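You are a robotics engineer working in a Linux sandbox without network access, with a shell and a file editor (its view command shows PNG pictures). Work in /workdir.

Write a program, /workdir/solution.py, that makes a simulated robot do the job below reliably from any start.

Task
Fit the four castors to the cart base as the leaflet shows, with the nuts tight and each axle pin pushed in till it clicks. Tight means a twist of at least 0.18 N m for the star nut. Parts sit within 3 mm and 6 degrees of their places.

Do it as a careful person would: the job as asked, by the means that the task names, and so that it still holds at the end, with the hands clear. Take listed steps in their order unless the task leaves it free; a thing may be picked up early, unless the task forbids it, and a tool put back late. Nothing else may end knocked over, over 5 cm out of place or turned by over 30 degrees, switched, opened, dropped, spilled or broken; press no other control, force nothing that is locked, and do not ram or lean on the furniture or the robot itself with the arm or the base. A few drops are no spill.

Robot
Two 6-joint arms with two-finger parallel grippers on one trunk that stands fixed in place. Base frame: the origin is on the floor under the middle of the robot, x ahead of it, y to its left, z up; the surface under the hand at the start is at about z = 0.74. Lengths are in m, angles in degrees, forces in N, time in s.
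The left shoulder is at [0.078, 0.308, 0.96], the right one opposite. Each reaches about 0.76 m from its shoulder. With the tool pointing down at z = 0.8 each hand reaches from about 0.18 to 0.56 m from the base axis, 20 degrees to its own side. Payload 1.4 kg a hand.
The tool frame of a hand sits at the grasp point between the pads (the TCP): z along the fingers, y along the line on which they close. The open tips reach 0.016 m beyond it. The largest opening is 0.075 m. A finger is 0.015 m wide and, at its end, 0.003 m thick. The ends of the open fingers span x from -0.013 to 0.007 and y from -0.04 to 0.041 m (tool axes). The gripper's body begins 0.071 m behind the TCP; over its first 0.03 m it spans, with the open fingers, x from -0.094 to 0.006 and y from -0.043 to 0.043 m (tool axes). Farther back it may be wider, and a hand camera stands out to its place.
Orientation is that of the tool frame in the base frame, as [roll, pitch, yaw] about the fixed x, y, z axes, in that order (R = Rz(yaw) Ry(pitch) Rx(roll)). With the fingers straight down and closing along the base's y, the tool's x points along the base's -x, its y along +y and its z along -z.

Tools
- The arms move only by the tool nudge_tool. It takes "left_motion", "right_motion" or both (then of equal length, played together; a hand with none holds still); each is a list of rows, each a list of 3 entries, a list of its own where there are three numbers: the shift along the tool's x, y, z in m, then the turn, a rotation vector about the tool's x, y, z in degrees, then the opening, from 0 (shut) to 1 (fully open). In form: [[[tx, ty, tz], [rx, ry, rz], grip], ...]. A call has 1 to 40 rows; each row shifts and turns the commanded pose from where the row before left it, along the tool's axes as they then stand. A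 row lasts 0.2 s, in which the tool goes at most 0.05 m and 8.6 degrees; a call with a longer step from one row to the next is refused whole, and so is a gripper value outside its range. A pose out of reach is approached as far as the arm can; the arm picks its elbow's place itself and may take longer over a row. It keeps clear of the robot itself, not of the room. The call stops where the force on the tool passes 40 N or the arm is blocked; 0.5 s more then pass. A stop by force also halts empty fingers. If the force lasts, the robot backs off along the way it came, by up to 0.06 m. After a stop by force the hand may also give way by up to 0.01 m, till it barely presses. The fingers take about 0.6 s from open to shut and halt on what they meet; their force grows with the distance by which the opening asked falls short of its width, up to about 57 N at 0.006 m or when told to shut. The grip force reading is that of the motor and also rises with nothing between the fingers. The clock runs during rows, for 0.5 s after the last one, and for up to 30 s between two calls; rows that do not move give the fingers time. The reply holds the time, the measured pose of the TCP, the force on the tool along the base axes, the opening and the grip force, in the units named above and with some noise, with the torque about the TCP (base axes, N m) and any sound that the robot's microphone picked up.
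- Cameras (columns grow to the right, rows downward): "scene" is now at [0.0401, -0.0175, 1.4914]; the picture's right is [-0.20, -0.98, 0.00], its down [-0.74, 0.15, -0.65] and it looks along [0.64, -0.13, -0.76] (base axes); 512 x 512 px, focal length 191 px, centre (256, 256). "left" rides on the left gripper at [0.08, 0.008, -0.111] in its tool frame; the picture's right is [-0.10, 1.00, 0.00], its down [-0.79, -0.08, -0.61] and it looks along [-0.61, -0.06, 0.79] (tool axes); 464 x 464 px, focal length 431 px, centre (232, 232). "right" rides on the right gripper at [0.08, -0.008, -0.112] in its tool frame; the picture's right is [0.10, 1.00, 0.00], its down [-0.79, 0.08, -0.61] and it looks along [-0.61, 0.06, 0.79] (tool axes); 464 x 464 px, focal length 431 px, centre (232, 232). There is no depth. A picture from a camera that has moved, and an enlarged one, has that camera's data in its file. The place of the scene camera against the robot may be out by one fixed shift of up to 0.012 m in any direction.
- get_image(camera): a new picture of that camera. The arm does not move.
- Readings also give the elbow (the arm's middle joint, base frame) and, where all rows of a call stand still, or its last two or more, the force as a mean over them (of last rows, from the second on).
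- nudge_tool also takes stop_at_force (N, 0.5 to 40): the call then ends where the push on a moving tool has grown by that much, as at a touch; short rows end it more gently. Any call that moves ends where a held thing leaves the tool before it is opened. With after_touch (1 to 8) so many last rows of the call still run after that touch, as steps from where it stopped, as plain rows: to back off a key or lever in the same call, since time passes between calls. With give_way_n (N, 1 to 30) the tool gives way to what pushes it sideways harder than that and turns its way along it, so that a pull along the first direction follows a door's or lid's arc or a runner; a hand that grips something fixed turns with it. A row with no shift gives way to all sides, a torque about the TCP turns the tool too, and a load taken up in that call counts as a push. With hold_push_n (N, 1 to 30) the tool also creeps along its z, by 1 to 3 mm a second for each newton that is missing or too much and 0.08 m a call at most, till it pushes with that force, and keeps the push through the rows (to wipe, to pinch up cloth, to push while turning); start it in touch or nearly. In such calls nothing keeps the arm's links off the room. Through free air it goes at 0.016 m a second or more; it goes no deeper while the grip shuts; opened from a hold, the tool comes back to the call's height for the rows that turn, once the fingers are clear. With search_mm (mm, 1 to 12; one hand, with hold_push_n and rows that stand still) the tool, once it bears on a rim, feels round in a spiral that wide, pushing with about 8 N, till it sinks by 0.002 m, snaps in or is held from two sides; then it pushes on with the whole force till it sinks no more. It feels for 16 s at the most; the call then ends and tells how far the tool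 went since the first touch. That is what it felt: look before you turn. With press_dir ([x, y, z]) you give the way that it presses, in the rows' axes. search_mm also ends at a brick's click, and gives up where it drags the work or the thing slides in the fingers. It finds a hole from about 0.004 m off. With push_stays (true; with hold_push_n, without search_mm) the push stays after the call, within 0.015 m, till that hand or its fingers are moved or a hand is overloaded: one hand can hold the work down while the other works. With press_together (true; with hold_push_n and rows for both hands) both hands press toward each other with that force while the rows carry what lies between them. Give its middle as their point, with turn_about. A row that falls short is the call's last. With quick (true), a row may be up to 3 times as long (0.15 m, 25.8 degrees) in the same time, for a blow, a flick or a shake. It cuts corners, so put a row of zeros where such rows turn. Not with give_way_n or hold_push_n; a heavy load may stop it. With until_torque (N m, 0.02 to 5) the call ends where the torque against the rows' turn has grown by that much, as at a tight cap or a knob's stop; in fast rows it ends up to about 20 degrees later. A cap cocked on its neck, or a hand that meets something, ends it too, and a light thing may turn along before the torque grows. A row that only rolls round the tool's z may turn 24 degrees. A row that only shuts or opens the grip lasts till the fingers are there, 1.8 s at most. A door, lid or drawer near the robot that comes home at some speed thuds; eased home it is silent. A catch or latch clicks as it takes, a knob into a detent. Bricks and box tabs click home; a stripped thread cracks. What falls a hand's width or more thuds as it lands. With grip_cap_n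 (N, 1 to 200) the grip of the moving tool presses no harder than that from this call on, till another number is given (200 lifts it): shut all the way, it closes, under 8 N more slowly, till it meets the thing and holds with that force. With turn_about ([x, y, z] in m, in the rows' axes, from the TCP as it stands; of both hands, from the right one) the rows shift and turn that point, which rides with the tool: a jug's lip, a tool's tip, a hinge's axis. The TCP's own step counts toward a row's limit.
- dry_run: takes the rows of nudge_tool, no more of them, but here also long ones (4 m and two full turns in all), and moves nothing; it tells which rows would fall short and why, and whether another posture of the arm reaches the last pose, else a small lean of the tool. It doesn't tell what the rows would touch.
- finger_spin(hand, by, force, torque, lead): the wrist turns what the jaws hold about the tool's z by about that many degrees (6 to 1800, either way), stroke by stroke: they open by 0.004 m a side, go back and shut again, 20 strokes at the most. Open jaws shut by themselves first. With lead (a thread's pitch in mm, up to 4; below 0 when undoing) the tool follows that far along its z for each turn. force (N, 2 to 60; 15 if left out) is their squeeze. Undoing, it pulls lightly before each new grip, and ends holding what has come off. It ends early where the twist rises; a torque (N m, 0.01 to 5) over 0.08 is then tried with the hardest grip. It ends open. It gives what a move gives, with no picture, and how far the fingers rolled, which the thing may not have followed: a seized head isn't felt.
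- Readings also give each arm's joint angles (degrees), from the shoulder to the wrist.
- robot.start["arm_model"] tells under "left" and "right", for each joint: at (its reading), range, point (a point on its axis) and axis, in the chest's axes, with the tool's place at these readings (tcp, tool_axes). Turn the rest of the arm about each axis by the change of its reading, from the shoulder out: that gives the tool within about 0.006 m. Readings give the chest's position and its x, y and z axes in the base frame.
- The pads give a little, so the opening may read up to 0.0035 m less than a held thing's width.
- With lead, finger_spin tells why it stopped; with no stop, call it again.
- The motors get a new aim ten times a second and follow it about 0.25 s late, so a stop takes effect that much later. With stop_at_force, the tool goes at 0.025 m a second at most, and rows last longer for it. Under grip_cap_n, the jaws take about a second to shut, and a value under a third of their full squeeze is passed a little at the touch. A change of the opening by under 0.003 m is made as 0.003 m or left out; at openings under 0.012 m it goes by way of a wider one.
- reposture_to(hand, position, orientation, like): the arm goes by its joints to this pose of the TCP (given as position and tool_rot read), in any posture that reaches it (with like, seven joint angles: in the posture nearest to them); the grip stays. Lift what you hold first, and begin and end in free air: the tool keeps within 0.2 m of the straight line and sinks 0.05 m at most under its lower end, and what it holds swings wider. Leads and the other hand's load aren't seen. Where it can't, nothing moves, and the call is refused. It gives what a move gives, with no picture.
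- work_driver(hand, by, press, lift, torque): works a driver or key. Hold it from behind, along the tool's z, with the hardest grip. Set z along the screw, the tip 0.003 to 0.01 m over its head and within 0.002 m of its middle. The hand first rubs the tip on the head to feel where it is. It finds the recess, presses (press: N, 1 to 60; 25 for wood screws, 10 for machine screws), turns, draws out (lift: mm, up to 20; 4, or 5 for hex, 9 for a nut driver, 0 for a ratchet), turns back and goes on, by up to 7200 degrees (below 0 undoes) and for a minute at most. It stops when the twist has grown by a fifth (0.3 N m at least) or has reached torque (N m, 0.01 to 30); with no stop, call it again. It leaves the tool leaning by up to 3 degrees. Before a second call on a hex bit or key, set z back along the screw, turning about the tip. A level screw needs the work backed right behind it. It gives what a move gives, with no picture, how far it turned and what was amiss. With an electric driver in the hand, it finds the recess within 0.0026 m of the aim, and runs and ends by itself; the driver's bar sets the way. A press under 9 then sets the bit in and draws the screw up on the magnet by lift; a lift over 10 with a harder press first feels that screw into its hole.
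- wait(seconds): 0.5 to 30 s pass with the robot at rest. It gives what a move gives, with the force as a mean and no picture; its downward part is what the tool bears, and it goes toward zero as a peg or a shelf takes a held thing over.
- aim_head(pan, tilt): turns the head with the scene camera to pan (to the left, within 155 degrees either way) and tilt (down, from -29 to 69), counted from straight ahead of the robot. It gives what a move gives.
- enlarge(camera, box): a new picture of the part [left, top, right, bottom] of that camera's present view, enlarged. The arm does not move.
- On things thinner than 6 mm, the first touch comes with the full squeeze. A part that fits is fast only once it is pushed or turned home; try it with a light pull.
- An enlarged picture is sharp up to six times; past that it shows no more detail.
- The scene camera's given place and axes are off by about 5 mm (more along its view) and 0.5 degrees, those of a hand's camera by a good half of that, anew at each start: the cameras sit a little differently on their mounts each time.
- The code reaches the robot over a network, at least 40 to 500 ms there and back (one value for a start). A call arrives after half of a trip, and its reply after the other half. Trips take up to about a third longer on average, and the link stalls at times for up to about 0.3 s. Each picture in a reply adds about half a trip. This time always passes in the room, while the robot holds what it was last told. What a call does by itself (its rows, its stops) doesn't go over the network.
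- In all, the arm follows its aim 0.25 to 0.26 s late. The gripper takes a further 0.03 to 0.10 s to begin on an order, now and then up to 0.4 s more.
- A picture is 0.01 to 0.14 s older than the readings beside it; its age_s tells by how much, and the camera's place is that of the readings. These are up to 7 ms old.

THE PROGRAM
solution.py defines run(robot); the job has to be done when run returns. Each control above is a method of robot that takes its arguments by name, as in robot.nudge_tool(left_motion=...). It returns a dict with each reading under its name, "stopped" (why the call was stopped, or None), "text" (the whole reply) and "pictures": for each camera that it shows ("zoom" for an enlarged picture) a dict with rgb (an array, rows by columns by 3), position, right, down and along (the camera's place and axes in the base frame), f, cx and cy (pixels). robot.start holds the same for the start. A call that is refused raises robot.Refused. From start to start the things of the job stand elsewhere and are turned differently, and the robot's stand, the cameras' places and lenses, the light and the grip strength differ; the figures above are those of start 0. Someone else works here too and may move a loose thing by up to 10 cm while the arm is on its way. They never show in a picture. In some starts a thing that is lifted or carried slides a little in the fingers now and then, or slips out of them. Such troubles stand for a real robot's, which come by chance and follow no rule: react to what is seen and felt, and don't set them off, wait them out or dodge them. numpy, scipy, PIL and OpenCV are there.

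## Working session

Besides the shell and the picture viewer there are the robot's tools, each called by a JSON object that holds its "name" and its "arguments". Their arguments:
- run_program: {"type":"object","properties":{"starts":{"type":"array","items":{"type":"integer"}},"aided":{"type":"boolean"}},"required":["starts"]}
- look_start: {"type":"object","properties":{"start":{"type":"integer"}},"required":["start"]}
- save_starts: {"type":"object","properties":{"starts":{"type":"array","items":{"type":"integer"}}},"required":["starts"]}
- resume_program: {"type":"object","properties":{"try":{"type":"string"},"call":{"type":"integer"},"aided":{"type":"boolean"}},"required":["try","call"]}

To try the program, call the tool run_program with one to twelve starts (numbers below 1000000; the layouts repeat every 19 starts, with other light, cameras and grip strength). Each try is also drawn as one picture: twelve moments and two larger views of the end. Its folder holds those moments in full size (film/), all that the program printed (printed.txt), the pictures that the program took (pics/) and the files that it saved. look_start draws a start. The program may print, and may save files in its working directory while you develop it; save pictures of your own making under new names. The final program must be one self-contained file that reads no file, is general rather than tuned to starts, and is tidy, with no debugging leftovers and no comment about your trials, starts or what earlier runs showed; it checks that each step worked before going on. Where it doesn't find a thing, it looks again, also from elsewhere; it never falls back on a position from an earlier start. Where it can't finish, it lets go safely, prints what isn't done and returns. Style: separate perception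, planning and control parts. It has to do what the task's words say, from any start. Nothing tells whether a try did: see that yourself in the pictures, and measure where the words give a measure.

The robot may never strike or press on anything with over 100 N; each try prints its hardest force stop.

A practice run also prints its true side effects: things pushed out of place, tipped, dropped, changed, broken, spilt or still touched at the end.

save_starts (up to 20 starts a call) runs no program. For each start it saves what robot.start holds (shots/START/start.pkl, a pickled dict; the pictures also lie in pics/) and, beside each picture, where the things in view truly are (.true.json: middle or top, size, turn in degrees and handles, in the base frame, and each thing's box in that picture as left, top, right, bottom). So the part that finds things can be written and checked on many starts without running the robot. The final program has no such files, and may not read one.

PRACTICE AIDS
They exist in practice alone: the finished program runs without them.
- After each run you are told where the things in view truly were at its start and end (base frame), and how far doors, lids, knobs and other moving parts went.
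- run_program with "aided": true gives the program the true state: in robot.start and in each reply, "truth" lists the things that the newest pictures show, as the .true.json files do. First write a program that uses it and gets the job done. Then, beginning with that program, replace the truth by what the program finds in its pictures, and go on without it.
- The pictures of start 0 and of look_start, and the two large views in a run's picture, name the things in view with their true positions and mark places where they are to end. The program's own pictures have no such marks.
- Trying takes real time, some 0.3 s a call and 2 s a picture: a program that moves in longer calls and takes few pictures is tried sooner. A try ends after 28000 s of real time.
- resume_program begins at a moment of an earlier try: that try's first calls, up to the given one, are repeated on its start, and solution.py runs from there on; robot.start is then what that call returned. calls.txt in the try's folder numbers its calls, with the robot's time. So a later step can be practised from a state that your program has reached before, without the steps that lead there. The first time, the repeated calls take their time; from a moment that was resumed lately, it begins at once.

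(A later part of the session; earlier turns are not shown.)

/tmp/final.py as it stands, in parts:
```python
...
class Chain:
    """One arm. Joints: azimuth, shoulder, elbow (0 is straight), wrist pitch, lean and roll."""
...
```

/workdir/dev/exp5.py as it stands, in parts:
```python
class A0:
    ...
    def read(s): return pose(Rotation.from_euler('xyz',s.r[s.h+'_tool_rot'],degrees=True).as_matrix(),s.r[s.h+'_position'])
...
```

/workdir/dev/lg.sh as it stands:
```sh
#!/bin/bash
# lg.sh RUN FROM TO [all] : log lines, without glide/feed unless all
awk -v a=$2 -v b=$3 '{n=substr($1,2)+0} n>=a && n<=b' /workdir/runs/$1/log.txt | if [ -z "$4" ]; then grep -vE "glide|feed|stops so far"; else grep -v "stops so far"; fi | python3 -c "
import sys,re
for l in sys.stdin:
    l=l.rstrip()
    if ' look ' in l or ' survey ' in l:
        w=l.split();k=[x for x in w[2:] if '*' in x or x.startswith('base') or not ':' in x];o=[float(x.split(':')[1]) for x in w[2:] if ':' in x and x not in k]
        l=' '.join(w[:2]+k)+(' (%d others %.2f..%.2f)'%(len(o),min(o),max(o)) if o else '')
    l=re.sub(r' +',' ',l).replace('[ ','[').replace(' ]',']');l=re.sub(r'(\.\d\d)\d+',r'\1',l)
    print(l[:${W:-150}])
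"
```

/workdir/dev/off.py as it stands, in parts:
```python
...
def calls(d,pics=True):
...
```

```bash
cd /workdir; cat src/p4_world.py
```

```text
# ---------------------------------------------------------------- perception: the workplace

TABLE_Z = .74
WALL = .6   # the room may end this far beside the middle of the board
UPRIGHT = np.eye(3)
RESTS = dict(   # the usual ways a thing lies: its turn from upright, the period and the step of its heading
    base=[(UPRIGHT, 180, 4)],
    pad=[(UPRIGHT, 180, 7.5)],
    fork=[(UPRIGHT, 360, 7.5)],
    wheel=[(UPRIGHT, 180, 12)],
    pin=[(UPRIGHT, 360, 15)],
    nut=[(UPRIGHT, 60, 15), (turn("x", 53 * DEG), 360, 20)])
FALLEN = dict(
    base=[], pad=[],
    fork=[(turn("x", 91 * DEG), 360, 10), (turn("x", -96 * DEG), 360, 10), (turn("y", -147 * DEG), 360, 10)],
    wheel=[(turn("x", 90 * DEG), 1, 1), (turn("x", 70 * DEG), 360, 30), (turn("x", 30 * DEG), 360, 20)],
    pin=[(turn("y", -90 * DEG), 1, 1)],
    nut=[(turn("x", 180 * DEG), 60, 15), (turn("x", 90 * DEG), 360, 20)])
PROPPED = dict(
    nut=[(turn("x", tilt * DEG) @ turn("z", spin * DEG), 360, 20) for tilt, spin in ((28, 0), (40, 30), (72, 0), (80, 30), (110, 0), (140, 0))],
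    pin=[(turn("y", tilt * DEG), 360, 15) for tilt in (-50, -20, 15, 40)])
TOPS = dict(board=(BOARD_HALF, 0), base=(BASE_HALF, BASE_TOP), pad=(np.array([52, 25]) * MM, PAD_THICK * MM),
            fork=(np.array([52, 18]) * MM, PLATE_THICK * MM), rest=(np.array([20, 7]) * MM, 7 * MM))
ALL_RESTS = {kind: RESTS[kind] + FALLEN[kind] for kind in RESTS}
ANYHOW = {kind: ALL_RESTS[kind] + PROPPED.get(kind, []) for kind in RESTS}
CLEAR = dict(board=.25, base=.3, pad=.35, fork=.3, wheel=.35, pin=.35, nut=.35, finger=.3)   # least score of a true fit
SURE = .52                                                                                     # score beyond doubt


class Trouble(Exception):
    """A step that did not work."""


def swing_of(part):
    """By how many degrees a part may have swung in the fingers; pictures tell less of that than the grip does for a pin."""
    return 1 if part.kind == "pin" else 4


def read_pose(reply, hand):
    return pose(Rotation.from_euler("xyz", reply[hand + "_tool_rot"], degrees=True).as_matrix(), reply[hand + "_position"])


class World:
    """Finds the kit with the head camera and keeps track of it with the hand cameras."""

    def __init__(self, robot, chains):
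        self.robot, self.belief = robot, Belief()
        self.board, self.base = Frame(self.belief, "board"), Frame(self.belief, "base")
        self.parts = [Frame(self.belief, kind) for kind in ("pad", "fork", "wheel", "pin", "nut") for _ in range(4)]
        self.sites = leaflet_sites(self.base)
        self.leaflet = Frame(self.belief, "leaflet")
        self.holders, self.head, self.wide = [self.leaflet], None, None
        self.leads, self.mirages = {}, []
        self.spare = Frame(self.belief)
        self.tools, self.cameras, self.fingers = {}, {}, {}
        self.preview = View(robot.start["pictures"][HANDS[0]], Frame(self.belief), near=True)
        for hand, chain in chains.items():
            read = read_pose(robot.start, hand)
            tool = self.tools[hand] = Tool(self.belief, chain, read)
            mount = inv(read) @ camera_pose(robot.start["pictures"][hand])
            self.cameras[hand] = Frame(self.belief).put(tool.T @ mount, tool, spread(2.3, .3))
            self.fingers[hand] = [Frame(self.belief, "finger", finger_shape(side)).put(tool.T, tool, spread(.1, 0))
                                  for side in (1, -1)]

    # -- what lies where

    def held(self, hand):
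        return next((t for t in self.parts if t.parent is self.tools[hand] and not t.lost), None)

    def standing(self):
        return [t for t in [self.board, self.base] + self.parts if not t.lost and not isinstance(t.parent, Tool)]

    def loose(self):
        return [t for t in self.parts if not t.lost and t.parent is self.board]

    def fitted(self, *kinds):
        return [site.part for site in self.sites if site.part and site.kind in (kinds or STEPS)]

    def pins(self):
        return [t for t in self.parts if t.kind == "pin" and not t.lost]

    def support(self, points):
        """Height of the flat top under each point."""
        if self.board.lost:
            return np.full(np.shape(points)[:-1], TABLE_Z)
        height = self.board.T[2, 3] - BOARD_THICK
        tops = [self.board] + [h for h in self.holders if h.kind in TOPS]
        for thing in tops if self.base.lost else tops + [self.base] + self.fitted("pad", "fork"):
            (half, top), T = TOPS[thing.kind], thing.T
            over = (np.abs((points - T[:3, 3]) @ T[:3, :2]) < half).all(-1)
            height = np.maximum(height, over * (T[2, 3] + top))
        return height

    def lying(self, kind, R, point, floor=None):
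        """The pose of a thing with these axes whose middle is over the point and which touches what is under it."""
        shape = SHAPES[kind]
        floor = self.support(point) if floor is None else floor
        T = pose(R, point - R @ shape.centre)
        T[..., 2, 3] = floor - (R[..., 2, :] @ shape.corners.T).min(-1)
        return T

    def is_level(self, thing, T):
        """Whether a thing at T lies squarely on what is under it."""
        axis = "xyz".index(SYMMETRY[thing.kind][1] or "z")
        lowest = apply(T, thing.shape.corners)[:, 2].min() - self.support(apply(T, thing.shape.centre))
        return abs(lowest) < 1.5 * MM and abs(wrap(np.arccos(np.clip(T[2, axis], -1, 1)), 90 * DEG)) < 1.5 * DEG

    def lay(self, thing, T, mm=3., deg=5., propped=False):
        """Believes that a loose thing lies at T, with its height and tilt in doubt unless it lies level."""
        if thing is self.board:
            return thing.put(T, None, spread((20, 20, 1), (.05, .05, 2)))
        height, tilt = (3, 7) if thing is not self.base and (propped or not self.is_level(thing, T)) else (.3, .3)
        return thing.put(T, self.board, spread((mm, mm, height), (tilt, tilt, deg)))

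    def lose(self, part):
        """Gives a part up for lost, remembering where it was last."""
        self.lay(part, part.T).lost = True

    def miss(self, part, felt=False):
        """Takes note that a part was not found where it seemed to be, by a hand camera or by the fingers."""
        self.mirages.append((part.kind, part.middle, felt))
        part.misses += 1

    def forget_misses(self, kind):
        self.mirages = [mirage for mirage in self.mirages if mirage[0] != kind]

    def vacant(self, thing, T):
        """Whether a thing could lie at T: not in another part, on the leaflet or far from the board."""
        middle, size = apply(T, thing.shape.centre), np.ptp(thing.shape.corners, axis=0)
        if thing is self.board:
            return True
        (x, y, _), (point, eye) = apply(inv(self.board.T), middle), apply(inv(self.leaflet.T), [middle, self.head.T[:3, 3]])
        if self.leaflet.shape.solids[0].hides(eye, point[None], 0)[0] or not (-.215 < x < .3 and abs(y) < WALL):
            return False
        for other in self.standing():
            apart = np.linalg.norm((other.middle - middle)[:2])
            if other in self.parts and other is not thing and apart < .08:
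                depth = max(solid.depth(apply(inv(other.T), middle)[None])[0] for solid in other.shape.solids)
                if depth > -.35 * size.min() or other.kind == thing.kind and apart < .8 * size[:2].min():
                    return False
        return True

    def share_in_sight(self, hand, T, thing):
        """How much of a thing's outline the hand's camera would see with the tool at T."""
        self.preview.camera.anchor = T @ self.cameras[hand].local
        return Fit(self.preview, [thing], self.standing() + self.holders).share(thing)

    def sees(self, hand, T, thing):
        """Whether the hand's camera would see enough of a thing, and from high enough, to measure it."""
        ray = (T @ self.cameras[hand].local)[:3, 3] - thing.middle
        return ray[2] > .35 * np.linalg.norm(ray) and self.share_in_sight(hand, T, thing) > .55

    # -- finding things in a picture

    def search(self, view, kind, centres, span, rests=None, lift=0., ways=RESTS):
        """Likely poses of a thing within the span of the given points, each with its score and the view."""
        shape, found = SHAPES[kind], []
        for centre in centres:
            floor = self.support(centre) + lift
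            reach = span * view.f / np.linalg.norm(centre - view.camera.T[:3, 3])
            for R in rests or [turn("z", a * DEG) @ R for R, period, step in ways[kind] for a in np.arange(0, period, step)]:
                T = self.lying(kind, R, centre, floor)
                middle = apply(T, shape.centre)
                for score, slid in view.slide(view.edges(shape, T, clip=False), reach, 60, 2):
                    found.append((score, R, view.pixels(middle) + slid, middle[2], floor - lift))
        found.sort(key=lambda f: -f[0])
        guesses = []
        for score, R, uv, z, floor in found[:150]:
            floor_there = self.support(view.on_plane(uv, z))
            point = view.on_plane(uv, z + floor_there - floor)
            guesses.append((score, view, self.lying(kind, R, point, floor_there + lift)))
        return guesses

    def try_fit(self, view, thing, blockers, span=0, wary=False):
        """The score and the refined pose of one thing, leaving the belief as it is."""
        fit = Fit(view, [thing], blockers)
        found = fit.edges() if span else None
        if found:
            self.belief.x[:] = fit.jumps(found, span)[0]
        fit.refine((6, 4, 3, 2))
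        score, T = fit.scores.get(thing, 0) * (fit.doubtless(thing) if wary else min(1, fit.counts.get(thing, 0) / 20)), thing.T
        fit.undo()
        return score, T

    def weigh(self, view, thing, T, blockers, propped=False):
        """The score and the refined pose of a guess at where a lost thing lies."""
        small = thing in self.parts
        score, T = self.try_fit(view, self.lay(thing, T, propped=propped), blockers, 0 if small else 12, small)
        thing.lost = True
        if thing.kind == "nut":
            black = view.darkness(thing.shape.solids[0], T, [b for b in blockers if b in self.parts])
            score *= min(1, .85 + black if view.near else .3 + 1.2 * black)
        if thing.kind == "pin":
            score *= min(1, .2 + 1.4 * view.reds(self.pins())[view.rings(thing.shape.solids[0], T, (.2, .45, .7))].mean())
        corners, middle = apply(T, thing.shape.corners), apply(T, thing.shape.centre)
        sunk = small and corners[:, 2].min() < self.support(corners).min() - MM
        belied = sum(kind == thing.kind and (felt or not view.near) and np.linalg.norm((middle - point)[:2]) < .03
                     for kind, point, felt in self.mirages)
        return score - .08 * propped - .08 * sunk - .1 * belied, T

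    def adopt(self, things, guesses, blockers=(), leeway=.1, lenience=0., tries=4):
        """Gives things of one kind the best of the guessed poses that hold up; those left over are lost.

        A pose counts for less the farther it is from where one of them was last, beyond the leeway.
        Gives the places that were looked at, the likeliest first."""
        probe, spots = things[0], []
        apart = .6 * np.sort(np.ptp(probe.shape.corners, axis=0))[1]
        last = {thing: thing.T for thing in things if thing.parent}

        def away(T, thing):
            return np.linalg.norm((apply(T, probe.shape.centre) - apply(last.get(thing, T), probe.shape.centre))[:2])

        def merit(trial):
            distance = min(away(trial[-1], thing) for thing in things)
            return trial[0] - .1 * (distance > apart) - .1 * (distance > .13)

        for thing in things:
            thing.lost = True
        blockers = self.standing() + list(blockers)
        for _, view, T in sorted(guesses, key=merit, reverse=True):
            middle = apply(T, probe.shape.centre)
            spot = next((s for s in spots if np.linalg.norm(middle - s[0]) < apart), None)
            if (len(spot[2]) < tries if spot else len(spots) < len(things) + 6) and self.vacant(probe, T):
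                if not spot:
                    spots.append((middle, view, []))
                (spot or spots[-1])[2].append(self.weigh(view, probe, T, blockers))
        spots.sort(key=lambda s: -max(map(merit, s[2])))
        for _, view, tried in spots[:len(things) + 2] if probe in self.parts else []:
            score, T = max(tried, key=merit)
            if .2 < score < SURE + .1:
                closer = self.search(view, probe.kind, [apply(T, probe.shape.centre)], apart, ways=ANYHOW)
                tried += [self.weigh(view, probe, U, blockers) for _, _, U in closer[:30]]
                tried += [self.weigh(view, probe, U, blockers, True) for _, U in sorted(tried, key=merit)[-5:]]
        waiting = list(things)
        for score, T in sorted((t for spot in spots for t in spot[2]), key=merit, reverse=True):
            if waiting and min(score, merit((score, T)) + leeway) > CLEAR[probe.kind] + .05 - lenience and self.vacant(waiting[0], T):
                thing = min(waiting, key=lambda t: away(T, t))
                self.lay(thing, T).score = score
                waiting.remove(thing)
        if probe in waiting:
            probe.put(last.get(probe, np.eye(4)), self.board if probe in last else None, 0).lost = True
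        DEBUG("adopt", probe.kind, len(things), len(waiting), np.array([max(t[0] for t in s[2]) for s in spots]))
        return [middle for middle, _, _ in spots]

    def confirm(self, view, things, blockers):
        """Fits things to a picture, leaving out those that are not where they were thought to be."""
        scores = {}
        for _ in range(3):
            fit = Fit(view, things, blockers)
            fit.lock()
            scores.update({t: s for t, s in fit.scores.items() if fit.counts[t] > 12})
            amiss = [t for t in fit.scores if fit.scores[t] < CLEAR[t.kind]]
            things = [t for t in fit.scores if t not in amiss]
            if any(fit.counts[t] > 12 for t in things) and not any(fit.counts[t] > 12 for t in amiss):
                fit.keep()
                break
            fit.undo()
            if not amiss:
                break
        return scores

    # -- the head camera

    def zoom(self, point, half):
        """An enlarged head-camera picture of the surroundings of a point."""
        u, v = self.wide.pixels(point)
        w = int(half * self.wide.f / np.linalg.norm(point - self.head.T[:3, 3]))
        u, v = (int(np.clip(c, w, n - w)) for c, n in zip((u, v), self.wide.limit))
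        return View(self.robot.enlarge(camera="scene", box=[u - w, v - w, u + w, v + w])["pictures"]["zoom"], self.head)

    def grid(self, xs, ys):
        return [apply(self.board.T, (x, y, 0)) for x in xs for y in ys]

    def find_board(self):
        self.robot.aim_head(pan=0, tilt=56)
        picture = self.robot.get_image(camera="scene")["pictures"]["scene"]
        self.head = Frame(self.belief).put(camera_pose(picture), None, spread(8, .5))
        self.wide = View(picture, self.head)
        view = self.zoom(np.array([.5, 0, TABLE_Z]), .6)
        centres = [np.array([x, y, TABLE_Z]) for x in np.arange(.42, .63, .04) for y in np.arange(-.2, .21, .08)]
        headings = [turn("z", a * DEG) for a in np.arange(-12, 12.1, 2)]
        self.adopt([self.board], self.search(view, "board", centres, .05, headings))
        if self.board.lost:
            raise Trouble("the kit's board is not in sight")
        self.confirm(view, [self.board], [])
        self.find_leaflet(view)

    def find_leaflet(self, view):
        """The leaflet stands behind the board, in the way of the hands and of the view."""
        headings = [turn("z", a * DEG) for a in np.arange(-14, 14.1, 2)]
        guesses = self.search(view, "leaflet", self.grid([.31], (-.1, 0, .1)), .07, headings)
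        tried = [self.try_fit(view, self.leaflet.put(T, self.board, spread((5, 5, 1), (.3, .3, 2))), [], 12) for _, _, T in guesses[:10]]
        self.leaflet.put(max(tried, key=lambda t: t[0])[1] @ shift(-4 * MM), self.board, 0)

    def find_base(self):
        view, before = self.zoom(self.board.middle, .36), self.base.T
        self.adopt([self.base], self.search(view, "base", self.grid((-.1, -.03, .04), (-.08, 0, .08)), .05))
        if self.base.lost:
            raise Trouble("the cart base is not in sight")
        self.lay(self.base, nearest_like("base", self.base.T, before))

    def red_spots(self, view):
        """Where the heads of lost pins in a picture may lie: at the height of the board or of the base."""
        _, _, stats, middles = cv2.connectedComponentsWithStats(view.reds(self.pins()).astype(np.uint8))
        spots = sorted((k for k in range(1, len(stats)) if 30 < stats[k, cv2.CC_STAT_AREA] < 6000), key=lambda k: -stats[k, -1])
        points = [view.on_plane(middles[k], self.board.T[2, 3] + up + 7 * MM) for k in spots[:8] for up in (0, BASE_TOP)]
        return [point for point in points if abs(point[2] - self.support(point)) < 22 * MM]

    def scan(self, view, kind, ways, lift=0.):
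        """Likely poses of a thing anywhere in a picture."""
        if kind == "pin":
            return self.search(view, kind, self.red_spots(view), .025, lift=lift, ways=ways)
        places = (np.arange(4) + .5) / 4
        centres = [view.on_plane(view.limit * (u, v), self.board.T[2, 3]) for u in places for v in places]
        span = .14 * view.limit[0] * np.linalg.norm(centres[0] - view.camera.T[:3, 3]) / view.f
        return self.search(view, kind, centres, span, lift=lift, ways=ways)

    def check(self, views):
        """Fits all that stands to the head camera's pictures; gives the best score of each thing."""
        scores = {}
        for view in views:
            for thing, score in self.confirm(view, self.standing(), self.standing() + self.holders).items():
                scores[thing] = max(score, scores.get(thing, 0))
        return scores

    def survey(self):
        """Checks every thing with the head camera and looks for those that are lost; gives their scores."""
        first = self.holders == [self.leaflet]
        if self.board.lost:
            self.find_board()
        views = [self.zoom(middle, .23) for middle in self.grid([-.005], (.42, .14, -.14, -.42))]
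        for least in (SURE, CLEAR["base"]):
            if self.base.lost:
                self.find_base()
            self.base.loosen(spread((2, 2, 0), (0, 0, 1)))
            for thing, score in self.check(views).items():
                faint = score < (least if thing is self.base else CLEAR[thing.kind] + .05)
                thing.lost = faint and thing.parent is self.board and not thing.sighted
            if not self.base.lost:
                break
        for ways, kind in product((RESTS, ALL_RESTS)[not first:], ("pad", "fork", "wheel", "pin", "nut")):
            lost = [t for t in self.parts if t.kind == kind and t.lost]
            if lost:
                guesses = [g for view in views for g in self.scan(view, kind, ways, .007 * (ways is RESTS and kind == "pin"))]
                guesses += [(1, view, t.T) for t in lost for view in views if t.parent and view.inside(view.pixels(t.middle), 25)]
                self.leads[kind] = self.adopt(lost, guesses)[:len(lost) + 2]
        scores = self.check(views)
        if first:
            self.add_holders()
        return scores

    def add_holders(self):
        """Wheels come in cradles and pins on rests, which stay where they are."""
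        for part in self.parts:
            if part.kind in ("wheel", "pin") and not part.lost:
                T = pose(turn("z", heading(part.T[:3, 0])), np.r_[part.T[:2, 3], self.board.T[2, 3]])
                self.holders.append(Frame(self.belief, "cradle" if part.kind == "wheel" else "rest").put(T, self.board, 0))
                if part.kind == "pin":
                    part.put(T @ shift(z=.014), self.board, spread((3, 3, .3), (1, 1, 4)))

    # -- the hand cameras

    def hand_view(self, hand, gap):
        picture = self.robot.get_image(camera=hand)["pictures"][hand]
        tool, camera = self.tools[hand], self.cameras[hand]
        tool.q = tool.chain.inverse(camera_pose(picture) @ inv(camera.anchor))
        tool.drift()
        for finger, side in zip(self.fingers[hand], (1, -1)):
            finger.anchor = shift(y=side * gap / 2)
        return View(picture, camera, near=True)

    def follow_held(self, view, part, blockers):
        """Measures how a part sits in the fingers, where it may have slid or swung, unless something hides it."""
        tool, fingers = part.parent, [b for b in blockers if b.kind == "finger"]
        slip = spread((1.2, .3, 2.4), (1.5, swing_of(part), 1.5))
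        part.loosen(.15 * slip)
        seen, whole = (len(Fit(view, [part], others).edges().get(part, ())) for others in (blockers, fingers))
        if seen < .75 * whole:
            return part.score
        score, _ = self.try_fit(view, part, blockers)
        usual, tried = max(SURE, part.score - .08) if seen == whole else CLEAR[part.kind] - .1, []
        self.spare.kind, self.spare.shape = part.kind, part.shape
        for swing, spin in product((0, 8, -8, 18, -18, 30, -30, 45, -45), (0, 15, 30, 45) if part.kind == "nut" else (0,)):
            if max([score] + [t[0] for t in tried]) < usual:
                T = tool.T @ shift(z=.008) @ pose(turn("y", swing * DEG)) @ shift(z=-.008) @ part.local @ pose(turn("z", spin * DEG))
                tried.append(self.try_fit(view, self.spare.put(T, tool, 2 * slip), fingers, 40))
        best, T = max(tried, key=lambda t: t[0], default=(0, None))
        if best > max(score + .08, CLEAR[part.kind] + .1):
            DEBUG("slid", part.kind, "%.2f -> %.2f" % (score, best), difference(inv(tool.T) @ T, part.local) / spread(1, 1))
            part.put(T, tool, slip)
        part.score = self.confirm(view, [part], blockers).get(part, 0)
        return part.score

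    def follow_loose(self, view, part, blockers):
        """Measures where a loose part lies, looking round for it if it is not where it was."""
        before, others = part.T, [b for b in blockers if b not in self.standing() and b is not part]
        lenience = .04 * min(part.misses, 2)
        if part.lost:
            self.adopt([part], self.scan(view, part.kind, ALL_RESTS), others, .1, lenience - .05)
        else:
            part.loosen(spread((1.5, 1.5, .1), (0, 0, 2)))
            score, T = self.try_fit(view, part, blockers, 16)
            if score < SURE:
                centres = [part.middle + (x, y, 0) for x in (-.06, 0, .06) for y in (-.06, 0, .06)]
                guesses = [(1, view, T), (1, view, before)] + self.search(view, part.kind, centres, .04, ways=ALL_RESTS)
                self.adopt([part], guesses, others, 0, lenience)
            if part.lost:
                self.miss(part)
        part.sighted = not part.lost
        return 0 if part.lost else self.confirm(view, [part], blockers).get(part, 0)

    def follow_base(self, view, blockers):
        """Measures where the base lies with what is on it; it is lost if most of that is not seen in its place."""
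        self.base.loosen(spread((1.5, 1.5, .1), (0, 0, 1)))
        things = [self.base] + self.fitted()
        in_sight = sum(edges[:, 8].sum() for edges in Fit(view, things, blockers).edges().values()) > 60
        scores = self.confirm(view, things, blockers)
        self.base.lost = in_sight and np.median(list(scores.values()) or 0) < CLEAR["base"]
        return scores

    def follow_nut(self, view, nut, blockers):
        """Measures how high a nut stands on its stud, whichever way its lobes point."""
        sigma, T = spread((.3, .3, 1.5), (.7, .7, 8)), nut.T
        tried = [self.try_fit(view, nut.put(T @ pose(turn("z", a * DEG)), self.base, sigma), blockers) for a in (0, 15, 30, 45)]
        nut.put(max(tried, key=lambda t: t[0])[1], self.base, sigma)
        return self.confirm(view, [nut], blockers).get(nut, 0)

    def look(self, hand, gap, sought=None):
        """Updates the belief from a hand-camera picture; gives the score of each thing in sight."""
        view, held, scores = self.hand_view(hand, gap), self.held(hand), {}
        things = self.standing()
        blockers = things + self.holders + self.fingers[hand] + [held] * bool(held)
        if held:
            scores[held] = self.follow_held(view, held, blockers)
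        else:
            self.confirm(view, self.fingers[hand], self.fingers[hand])
        for thing in things:
            if thing.parent is self.board:
                thing.loosen(spread((.1, .1, 0), (0, 0, .05)) * (3 if thing is self.base else 1))
        apart = [self.base] + self.fitted() if sought is self.base else [sought]
        apart = [] if self.tools[hand].strange else apart
        scores.update(self.confirm(view, [t for t in things if t not in apart], blockers))
        if sought is self.base:
            scores.update(self.follow_base(view, blockers))
        elif sought:
            scores[sought] = (self.follow_nut if sought in self.fitted() else self.follow_loose)(view, sought, blockers)
        SHOW(self, view, scores, blockers, sought or held)
        return scores
```

```bash
cd /workdir; W=150 dev/lg.sh 028_start135 950 1060 | head -120
```

```text
[950] wrench 0.06 u [-0.14 -0.37 0.69 -1.01 0.16 1.88]
[951] wrench -0.04 u [-0.12 -0.6 1.1 -1.45 0.37 2.06]
[952] wrench -0.16 u [-0.1 -0.34 0.63 -0.76 0.53 1.28]
[953] wrench -0.09 u [-0.08 -0.4 0.73 -0.84 0.73 1.41]
[954] wrench 0.16 u [-0.15 -0.27 0.48 -0.82 0.72 2.79]
[960] stroke 3 gap 27.0 [-0.48 -0.04 -0.34 -0.32 0.06 0.31]
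[961] HEARD stopped in row 5 (right hand): the torque grew by the amount asked; the commanded pose is now the measured one ['stopped in row 5 (right h
[961] end False turned 22 twist -0.07 u6 0.00 [-2.8 2.51 -0.12 0.13 0.89 0.]
[962] wrench 0.19 u [-0.04 -0.25 0.47 -0.91 0.08 2.64]
[963] wrench 0.37 u [-0.04 -0.37 0.69 -1.3 0.08 3.64]
[964] wrench 0.39 u [-0.06 -0.49 0.88 -1.51 0.12 3.92]
[965] wrench 0.42 u [-0.05 -0.51 0.94 -1.56 0.14 4.07]
[966] wrench 0.44 u [-0.05 -0.63 1.15 -1.79 0.2 4.36]
[970] look base:0.81 nut*:0.59 (4 others 0.51..0.89)
[970] nut height 0.9 seen [0.3 0.17 1.43]
[970] ===== nut (-1, 1) [0.34 0.16]
[973] look nut*:0.70 (3 others 0.55..0.72)
[973] grab nut [0.77 -0.23 0.75] 10.1 ('right', 54, 0.02)
[975] look (1 others 0.07..0.07)
[975] hover change [-0. -0. -0. 0. 0. 0.]
[980] look (2 others 0.23..0.33)
[984] gripped nut gap 0.0 short 2.3
[986] TROUBLE the fingers did not get hold of the nut
[988] adopt nut 1 1 [0.44 0.37 0.44 -0.03]
[988] look nut*:0.00 (3 others 0.04..0.28)
[988] TROUBLE the nut is no longer where it was
[993] adopt nut 1 0 [0.56 0.32 0.32 0.2 0.06 0. 0.]
[993] survey base:0.79 lost [] (21 others 0.42..0.87)
[995] look nut*:0.70 (3 others 0.56..0.72)
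[995] grab nut [0.77 -0.23 0.75] 13.4 ('right', 54, 0.02)
[997] adopt nut 1 1 [0.18 0.14 0.05 -0.07 0.03 0.03]
[997] look nut*:0.00
[997] TROUBLE the nut is no longer where it was
[998] HEARD stopped in row 22 (right hand): the arm was blocked; the commanded pose is now the measured one ['stopped in row 22 (right hand): the arm 
[998] TROUBLE the hand was stopped on its way
[1000] resumed [-0.06 -0.15 -0.55 0.01 -0.11 0.05]
[1005] adopt nut 1 0 [0.46 0.42 0.37 0.17 0.04 0. 0.]
[1005] survey base:0.79 lost [] (21 others 0.44..0.87)
[1007] look nut*:0.71 (3 others 0.62..0.70)
[1007] grab nut [0.77 -0.23 0.75] 13.4 ('right', 54, 0.02)
[1009] adopt nut 1 1 [0.23 0.31 0.17 0.09 0.09 0.07 -0.09]
[1009] look nut*:0.00
[1009] TROUBLE the nut is no longer where it was
[1014] adopt nut 1 1 [0.37 0.36 0.2 0.15 0.13 0. 0.]
[1014] survey base:0.79 lost ['nut'] (20 others 0.44..0.87)
[1016] adopt nut 1 0 [0.53 0.36 0.44 0.41 0.33]
[1016] look nut*:0.71 (3 others 0.04..0.12)
[1016] grab nut [0.75 -0.13 0.75] 19.1 ('right', 54, 0.02)
[1018] look (2 others 0.08..0.18)
[1018] hover change [0. 0. 0. 0. 0. -0.]
[1023] look (2 others 0.14..0.25)
[1026] gripped nut gap 41.8 short 7.4
[1028] TROUBLE the fingers did not get hold of the nut
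[1031] adopt nut 1 0 [0.41 0.35 0.47 0.3 0.01]
[1031] look nut*:0.44 (4 others 0.04..0.33)
[1031] grab nut [0.81 -0.21 0.75] inf None
[1031] stretch 5.1 right [-18. 70. 90.] 0.01 0.02 3.92
[1033] adopt nut 1 1 [0.17 0. 0. -0.05 0. 0.]
[1033] look nut*:0.00
[1033] TROUBLE the nut is no longer where it was
[1038] adopt nut 1 1 [0.37 0.3 0.33 0.19 -0.1 0. 0.]
[1038] survey base:0.79 lost ['nut'] (20 others 0.46..0.88)
[1040] adopt nut 1 0 [0.6 0.35 0.62]
[1040] look nut*:0.66 (3 others 0.00..0.23)
[1040] grab nut [0.75 -0.13 0.75] 25.8 ('right', 54, 0.02)
[1042] adopt nut 1 1 [0.23 0.18 0.13 0.12 0.1 0.07 0.]
[1042] look nut*:0.00 (1 others 0.61..0.61)
[1042] TROUBLE the nut is no longer where it was
[1047] adopt nut 1 1 [0.36 0.31 0.36 0.02 0.21 0. 0.]
[1047] survey base:0.79 lost ['nut'] (20 others 0.46..0.88)
[1049] adopt nut 1 0 [0.61]
[1049] look nut*:0.70 (3 others 0.56..0.65)
[1049] grab nut [0.77 -0.23 0.75] 14.3 ('right', 54, 0.02)
[1051] look (1 others 0.75..0.75)
[1051] hover change [0.13 -0.2 -0.02 0.02 0.01 -0.]
[1056] look (1 others 0.29..0.29)
[1060] gripped nut gap 0.0 short 1.4
```

```bash
cd /workdir; cat src/p1_geom.py | sed -n 60,144p; cat dev/t51.py; python3 dev/t51.py 028_start135 right 970-1060 | head -100
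```

```text
    """T shifted by d[:3] and turned about its own origin by d[3:], both in the outer axes."""
    return pose(exp_rot(d[3:]) @ T[:3, :3], T[:3, 3] + d[:3])


def difference(A, B):
    """The d for which moved(B, d) is A."""
    return np.r_[A[:3, 3] - B[:3, 3], log_rot(A[:3, :3] @ B[:3, :3].T)]


def line(start, end):
    """Eight even steps from one pose to another."""
    return np.array([moved(start, s * difference(end, start)) for s in np.linspace(.125, 1, 8)])


def wrap(angle, period=2 * np.pi):
    return (angle + period / 2) % period - period / 2


def heading(v):
    return np.arctan2(v[..., 1], v[..., 0])


def hanging(yaw=0., tilt=0., lean=0.):
    """Tool axes with the fingers down, tilted away from the camera's side and leant sideways."""
    return turn("z", yaw) @ turn("y", np.pi - tilt) @ turn("x", lean)


# ---------------------------------------------------------------- kinematics

class Chain:
    """One arm. Joints: azimuth, shoulder, elbow (0 is straight), wrist pitch, lean and roll."""
    HUB, UPPER, FORE, WRIST = .02, .264, .25225, .074
    TCP = np.array([.044, 0, .1663])
    LOW = np.array([-100, -80, 0, -74.2, -88, -118]) * DEG
    HIGH = np.array([100, 110, 161, 101.8, 88, 118]) * DEG

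    def __init__(self, start, hand):
        points = np.array(start["arm_model"][hand]["point"]) + np.round(start["chest position"], 3)
        self.root = np.array([points[0, 0], points[0, 1], points[1, 2]])

    def forward(self, q):
        q = np.moveaxis(q, -1, 0)
        a = np.cumsum(q[1:4], 0)
        links = np.array([self.UPPER, self.FORE, self.WRIST])
        r, z = self.HUB + np.tensordot(links, np.sin(a), 1), np.tensordot(links, np.cos(a), 1)
        R = turn("z", q[0]) @ turn("y", a[2]) @ turn("x", q[4]) @ turn("z", q[5])
        return pose(R, self.root + np.stack([r * np.cos(q[0]), r * np.sin(q[0]), z], -1) + R @ self.TCP)

    def inverse(self, T, least_bend=0.):
        """Joint angles for a pose. Where the arm falls short, the elbow keeps a least bend or is negative by as much."""
        R = T[..., :3, :3]
        W = T[..., :3, 3] - R @ self.TCP - self.root
        azimuth = heading(W)
        M = turn("z", -azimuth) @ R
        pitch = np.arctan2(M[..., 0, 2], M[..., 2, 2]) % (2 * np.pi)
        r = np.hypot(W[..., 0], W[..., 1]) - self.HUB - self.WRIST * np.sin(pitch)
        z = W[..., 2] - self.WRIST * np.cos(pitch)
        c = (r * r + z * z - self.UPPER ** 2 - self.FORE ** 2) / (2 * self.UPPER * self.FORE)
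        elbow = np.arccos(np.clip(c, -1, np.cos(least_bend)))
        shoulder = np.arctan2(r, z) - np.arctan2(self.FORE * np.sin(elbow), self.UPPER + self.FORE * np.cos(elbow))
        return np.stack([azimuth, shoulder, elbow - np.maximum(c - 1, 0) * (not least_bend), pitch - shoulder - elbow,
                         np.arcsin(np.clip(-M[..., 1, 2], -1, 1)), np.arctan2(M[..., 1, 0], M[..., 1, 1])], -1)

    def jacobian(self, q):
        T = self.forward(np.r_[q[None], q + 1e-6 * np.eye(6)])
        return np.array([difference(t, T[0]) for t in T[1:]]).T / 1e-6

    def slack(self, q):
        """Distance to the nearest joint limit; the elbow counts as straight well before it is."""
        room = np.minimum(q - self.LOW, self.HIGH - q)
        room[..., 2] -= 14 * DEG
        return room.min(-1)

    def between(self, A, B, s):
        """Poses on the way from A to B: the wrist swings round the root, the height changes evenly."""
        ends = []
        for T in (A, B):
            q = self.inverse(T)
            W = T[:3, 3] - T[:3, :3] @ self.TCP - self.root
            ends.append([q[0], q[1:4].sum(), q[4], q[5], np.hypot(*W[:2]), T[2, 3]])
        azimuth, pitch, lean, roll, r, z = (np.outer(1 - s, ends[0]) + np.outer(s, ends[1])).T
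        R = turn("z", azimuth) @ turn("y", pitch) @ turn("x", lean) @ turn("z", roll)
        p = self.root + np.stack([r * np.cos(azimuth), r * np.sin(azimuth), z], -1) + R @ self.TCP
        p[:, 2] = z
        return pose(R, p)
import sys
exec(open('/workdir/dev/off.py').read())
run=sys.argv[1];C=calls(run,False);h=sys.argv[2];ch=Chain(C[0][2],h)
for a in sys.argv[3:]:
    lo,hi=map(int,a.split('-'))
    for n in range(lo,hi+1):
        c=C[n];r=c[2]
        if h+'_position' in r and (h+'_motion' in c[1] or c[1].get('hand')==h):
            print(n,c[0][:5],len(c[1].get(h+'_motion',[])),np.round(r[h+'_position'],3),np.round(r[h+'_joint angles'],0),np.round(r[h+'_ft_force'],0),r['stopped'] and r['stopped'][:40])
971 nudge 1 [0.33 0.   0.85] [ 48.  40.   0.  79.  64.  76. -70.] [-1. -2. -1.] None
972 nudge 18 [ 0.59 -0.26  0.89] [ 4. 52.  0. 50. 54. 90. -1.] [-1. -1. -1.] None
974 nudge 8 [ 0.73 -0.24  0.78] [  5.  81.   0.  29.  24.  88. -11.] [ 5.  0. -1.] None
976 nudge 3 [ 0.75 -0.24  0.79] [  5.  81.   0.  29.  18.  87. -11.] [-2.  0.  1.] None
977 nudge 3 [ 0.73 -0.24  0.76] [  5.  80.   0.  36.  16.  87. -11.] [-0. -0.  1.] None
978 nudge 1 [ 0.74 -0.25  0.76] [  5.  81.   0.  34.  17.  87. -11.] [ 3. -0. -0.] None
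979 nudge 1 [ 0.73 -0.25  0.75] [  5.  82.   0.  34.  16.  87. -11.] [ 0.  1. -0.] None
981 nudge 1 [ 0.74 -0.25  0.75] [  4.  83.   0.  33.  16.  87. -11.] [-4. -0.  1.] None
982 nudge 1 [ 0.74 -0.25  0.74] [  4.  82.   0.  35.  14.  87. -11.] [ 0.  1. -1.] None
983 nudge 1 [ 0.74 -0.25  0.75] [  4.  82.   0.  36.  13.  87. -11.] [-1. -0.  1.] None
984 nudge 5 [ 0.74 -0.25  0.75] [  4.  82.   0.  35.  14.  87. -11.] [-2. -1.  0.] None
985 nudge 4 [ 0.74 -0.25  0.74] [  4.  82.   0.  35.  13.  87. -11.] [-3.  0. -0.] None
986 nudge 2 [ 0.74 -0.24  0.79] [  5.  79.   0.  32.  19.  87. -11.] [ 4.  0. -0.] None
987 nudge 8 [ 0.59 -0.26  0.88] [ 4. 51.  0. 54. 52. 90. -2.] [-4. -0. -0.] None
989 nudge 16 [ 0.17 -0.37  0.95] [-35. -17.   0. 127.  75.  91.   1.] [ 0. -0.  0.] None
994 nudge 17 [ 0.57 -0.19  0.91] [ 15.  52.   0.  44.  65. 106.  31.] [ 2. -0.  2.] None
996 nudge 9 [ 0.74 -0.24  0.79] [  6.  86.   0.  18.  30.  88. -11.] [ 2.  0. -1.] None
998 nudge 22 [ 0.23 -0.42  0.94] [-35. -17.   0. 128.  56.  91.  -2.] [-1.  0. -2.] stopped in row 22 (right hand): the arm 
999 nudge 2 [ 0.22 -0.41  1.  ] [-35. -17.   0. 114.  72.  90.  -1.] [-1.  1. -1.] None
1000 repos 0 [ 0.22 -0.41  0.99] [-35. -17.   0. 115.  72.  90.  -1.] [-0.  0.  0.] None
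1001 nudge 6 [ 0.16 -0.37  0.95] [-36. -18.   0. 128.  76.  90.   0.] [0. 1. 0.] None
1006 nudge 16 [ 0.59 -0.27  0.89] [ 4. 50.  0. 54. 53. 90. -1.] [-0. -0.  1.] None
1008 nudge 8 [ 0.73 -0.25  0.79] [  5.  78.   0.  33.  21.  88. -10.] [ 4. -0. -1.] None
1010 nudge 22 [ 0.15 -0.37  0.94] [-36. -18.   0. 130.  75.  90.   0.] [ 0.  1. -1.] None
1015 nudge 15 [ 0.58 -0.35  0.9 ] [ -7.  58.   0.  36.  69.  75. -33.] [ 4. -1.  1.] None
1017 nudge 10 [ 0.73 -0.16  0.8 ] [10. 78.  0. 30. 23. 83.  3.] [ 2.  0. -1.] None
1019 nudge 3 [ 0.72 -0.16  0.78] [10. 79.  0. 35. 17. 84.  3.] [-3.  0. -0.] None
1020 nudge 2 [ 0.72 -0.16  0.77] [10. 80.  0. 34. 17. 84.  4.] [-1.  0.  1.] None
1021 nudge 1 [ 0.72 -0.16  0.75] [10. 84.  0. 30. 20. 84.  4.] [ 2.  0. -0.] None
1022 nudge 2 [ 0.72 -0.16  0.75] [10. 82.  0. 33. 16. 84.  4.] [-2.  0.  0.] None
1024 nudge 1 [ 0.73 -0.16  0.76] [10. 83.  0. 31. 17. 84.  4.] [ 0. -1.  1.] None
1025 nudge 1 [ 0.73 -0.16  0.75] [10. 84.  0. 31. 17. 84.  4.] [ 1. -0.  1.] None
1026 nudge 1 [ 0.73 -0.16  0.75] [10. 83.  0. 33. 15. 84.  4.] [-3.  0.  1.] None
1027 nudge 4 [ 0.73 -0.16  0.75] [10. 83.  0. 33. 15. 84.  4.] [-2. -1.  2.] None
1028 nudge 2 [ 0.72 -0.16  0.78] [10. 80.  0. 32. 21. 84.  4.] [ 2. -0. -2.] None
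1029 nudge 2 [ 0.72 -0.16  0.81] [10. 76.  0. 32. 25. 84.  4.] [-2. -0. -0.] None
1030 nudge 7 [ 0.57 -0.2   0.89] [11. 49.  0. 57. 51. 90. -1.] [-3. -1. -0.] None
1032 nudge 18 [ 0.8  -0.23  0.79] [  6.  85.   0.  39.  -7. 108.  96.] [-1. -0.  2.] None
1034 nudge 23 [ 0.16 -0.37  0.95] [-36. -19.   0. 129.  75.  91.   1.] [1. 1. 0.] None
1039 nudge 17 [ 0.6  -0.26  0.9 ] [ 4. 57.  0. 37. 64. 90. -1.] [3. 0. 1.] None
1041 nudge 8 [ 0.72 -0.15  0.8 ] [13. 78.  0. 32. 22. 90. -8.] [1. 1. 0.] None
1043 nudge 22 [ 0.15 -0.36  0.94] [-35. -18.   0. 131.  75.  90.   1.] [-0.  0. -1.] None
1048 nudge 17 [ 0.58 -0.19  0.9 ] [12. 52.  0. 50. 55. 90. -0.] [1. 1. 1.] None
1050 nudge 8 [ 0.74 -0.23  0.81] [  7.  74.   0.  39.  15.  89. -18.] [ 2.  0. -0.] None
1052 nudge 3 [ 0.74 -0.24  0.78] [  6.  77.   0.  39.  13.  89. -18.] [-4. -0.  1.] None
1053 nudge 2 [ 0.74 -0.24  0.77] [  5.  79.   0.  38.  13.  88. -19.] [-4.  0.  1.] None
1054 nudge 1 [ 0.74 -0.25  0.76] [  5.  80.   0.  38.  12.  88. -19.] [-4. -0. -0.] None
1055 nudge 1 [ 0.74 -0.25  0.76] [  5.  80.   0.  38.  12.  88. -19.] [-1.  0.  1.] None
1057 nudge 2 [ 0.74 -0.25  0.75] [  5.  82.   0.  36.  12.  88. -19.] [-2.  0.  2.] None
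1058 nudge 1 [ 0.74 -0.25  0.75] [  5.  82.   0.  36.  12.  88. -19.] [ 4.  0. -1.] None
1059 nudge 1 [ 0.74 -0.25  0.75] [  5.  82.   0.  36.  11.  88. -19.] [-1.  1.  1.] None
1060 nudge 5 [ 0.74 -0.25  0.75] [  5.  82.   0.  36.  12.  88. -19.] [0. 0. 0.] None
```

```bash
cd /workdir; cat dev/t52.py; cat dev/off.py | head -40; python3 - <<'E'
exec(open('/workdir/dev/off.py').read())
C=calls('028_start135',False)
ch=Chain(C[0][2],'right')
for n in list(range(1014,1019))+list(range(1038,1042))+list(range(1047,1052)):
    c=C[n];r=c[2]
    s=''
    if 'right_position' in r: s+=str(np.round(r['right_position'],4))+str(r['right_tool_rot'])+str(r['right_joint angles'])+' t=%s'%r.get('time')
    for k,p in r.get('pictures',{}).items():
        s+=' pic %s %s along %s age %s'%(k,np.round(p['position'],4),np.round(p['along'],3),p.get('age_s'))
    print(n,c[0],s)
E
```

```text
import sys,os;os.environ['SRC']='src028'
exec(open('/workdir/dev/off.py').read());exec(open('/workdir/dev/rep.py').read())
run,h=sys.argv[1:3];rs=[tuple(map(int,a.split('-'))) for a in sys.argv[3:]]
job,R=resume(run,[c for c in ckpts(run) if c<rs[0][0]][-1],rs[-1][1]);quiet();LOG[1]=R
on=Arm.note;A=job.arms[h];rows=[None]
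orw=Arm.rows
def rw(s,poses,o=None):
    if s is A: rows[0]=np.array([s.chain.inverse(T) for T in poses])/DEG
    return orw(s,poses,o)
def note(s,r):
    on(s,r)
    if s is A and any(a<=R.n<=b for a,b in rs):
        print(R.n,'t%.1f'%r['time'],len(rows[0]),'aim',(s.chain.inverse(s.aim)/DEG)[1:4].round(1),'read',(s.tool.q/DEG)[1:4].round(1),'off',(s.tool.offset/DEG)[1:4].round(1),'z %.3f'%s.tool.T[2,3],'maxstep',np.abs(np.diff(rows[0],axis=0)).max(0)[1:4].round(0) if len(rows[0])>1 else '')
Arm.note=note;Arm.rows=rw
try: job.assemble()
except (Done,Trouble): pass
"""offline helpers: import * after building the source parts"""
import sys,pickle,json,glob,time
from PIL import Image
import os
for f in sorted(glob.glob('/workdir/%s/p*.py'%os.environ.get('SRC','src'))): exec(compile(open(f).read(),f,'exec'))
np.set_printoptions(precision=2,suppress=True,linewidth=200)
def calls(d,pics=True):
    out=[]
    for name in sorted(glob.glob((d if d.startswith('/') else '/workdir/runs/'+d)+'/calls*.pkl')):
        f=open(name,'rb')
        while True:
            try: c=pickle.load(f)
            except Exception: break
            if pics: dec(c)
            out.append(c)
    return out
def dec(c):
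    for v in (c[2].get('pictures') or {}).values():
        if isinstance(v['rgb'],bytes): v['rgb']=cv2.imdecode(np.frombuffer(v['rgb'],np.uint8),1)
    return c
def pic(c): return list(dec(c)[2]['pictures'].values())[0]
def readT(r,h): return pose(Rotation.from_euler('xyz',r[h+'_tool_rot'],degrees=True).as_matrix(),r[h+'_position'])
def tile(ims,cols,out='/workdir/pics/m.png',size=None):
    if size: ims=[cv2.resize(i,(size,int(size*i.shape[0]/i.shape[1])),interpolation=cv2.INTER_AREA) for i in ims]
    h=max(i.shape[0] for i in ims);w=max(i.shape[1] for i in ims)
    W=np.zeros((h*((len(ims)+cols-1)//cols),w*min(cols,len(ims)),3),np.uint8)
    for k,i in enumerate(ims):
        if i.ndim==2: i=np.dstack([i]*3)
        W[k//cols*h:k//cols*h+i.shape[0],k%cols*w:k%cols*w+i.shape[1]]=i
    Image.fromarray(W).save(out)
def crop(im,box,sc,gain=1,grid=10):
    l,t,r,b=box
    im=cv2.resize(im[t:b,l:r],None,fx=sc,fy=sc,interpolation=cv2.INTER_CUBIC)
    im=np.clip(im*float(gain),0,255).astype(np.uint8)
    for x in range((l//grid+1)*grid,r,grid):
        cv2.line(im,(int((x-l)*sc),0),(int((x-l)*sc),6),(255,255,0),1)
        if x%(2*grid)==0: cv2.putText(im,str(x),(int((x-l)*sc)-10,18),0,.35,(255,255,0))
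    for y in range((t//grid+1)*grid,b,grid):
        cv2.line(im,(0,int((y-t)*sc)),(6,int((y-t)*sc)),(255,255,0),1)
        if y%(2*grid)==0: cv2.putText(im,str(y),(8,int((y-t)*sc)+4),0,.35,(255,255,0))
1014 enlarge  pic zoom [ 0.03 -0.    1.48] along [ 0.56 -0.   -0.83] age 0.021
1015 nudge_tool [ 0.58 -0.35  0.9 ][176.4, 22.0, -152.6][-7.4, 58.1, 0.0, 36.4, 69.2, 74.6, -33.3] t=1474.0
1016 get_image  pic right [ 0.49 -0.41  0.97] along [ 0.71  0.49 -0.5 ] age 0.019
1017 nudge_tool [ 0.73 -0.16  0.8 ][169.7, 48.3, -174.8][10.0, 78.3, 0.0, 29.9, 23.1, 83.3, 3.2] t=1481.3
1018 get_image  pic right [ 0.6  -0.2   0.82] along [ 0.96  0.29 -0.05] age 0.022
1038 enlarge  pic zoom [ 0.03 -0.    1.48] along [ 0.56 -0.   -0.83] age 0.042
1039 nudge_tool [ 0.6  -0.26  0.9 ][-179.6, 22.1, -174.4][4.5, 57.4, 0.0, 36.9, 63.5, 90.1, -1.0] t=1522.3
1040 get_image  pic right [ 0.49 -0.28  0.98] along [ 0.85  0.14 -0.5 ] age 0.038
1041 nudge_tool [ 0.72 -0.15  0.8 ][-170.4, 47.8, -154.1][13.1, 77.8, 0.0, 31.9, 21.7, 90.1, -8.5] t=1529.0
1047 enlarge  pic zoom [ 0.03 -0.    1.48] along [ 0.56 -0.   -0.83] age 0.037
1048 nudge_tool [ 0.58 -0.19  0.9 ][-180.0, 23.4, -168.1][11.6, 51.6, 0.0, 49.7, 55.3, 89.8, -0.3] t=1546.2
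1049 get_image  pic right [ 0.47 -0.22  0.97] along [ 0.84  0.24 -0.48] age 0.037
1050 nudge_tool [ 0.74 -0.23  0.81][-159.6, 48.2, -146.0][6.7, 74.0, 0.0, 39.4, 15.3, 89.4, -17.8] t=1551.2
1051 get_image  pic right [ 0.61 -0.28  0.82] along [ 0.93  0.36 -0.06] age 0.038
```

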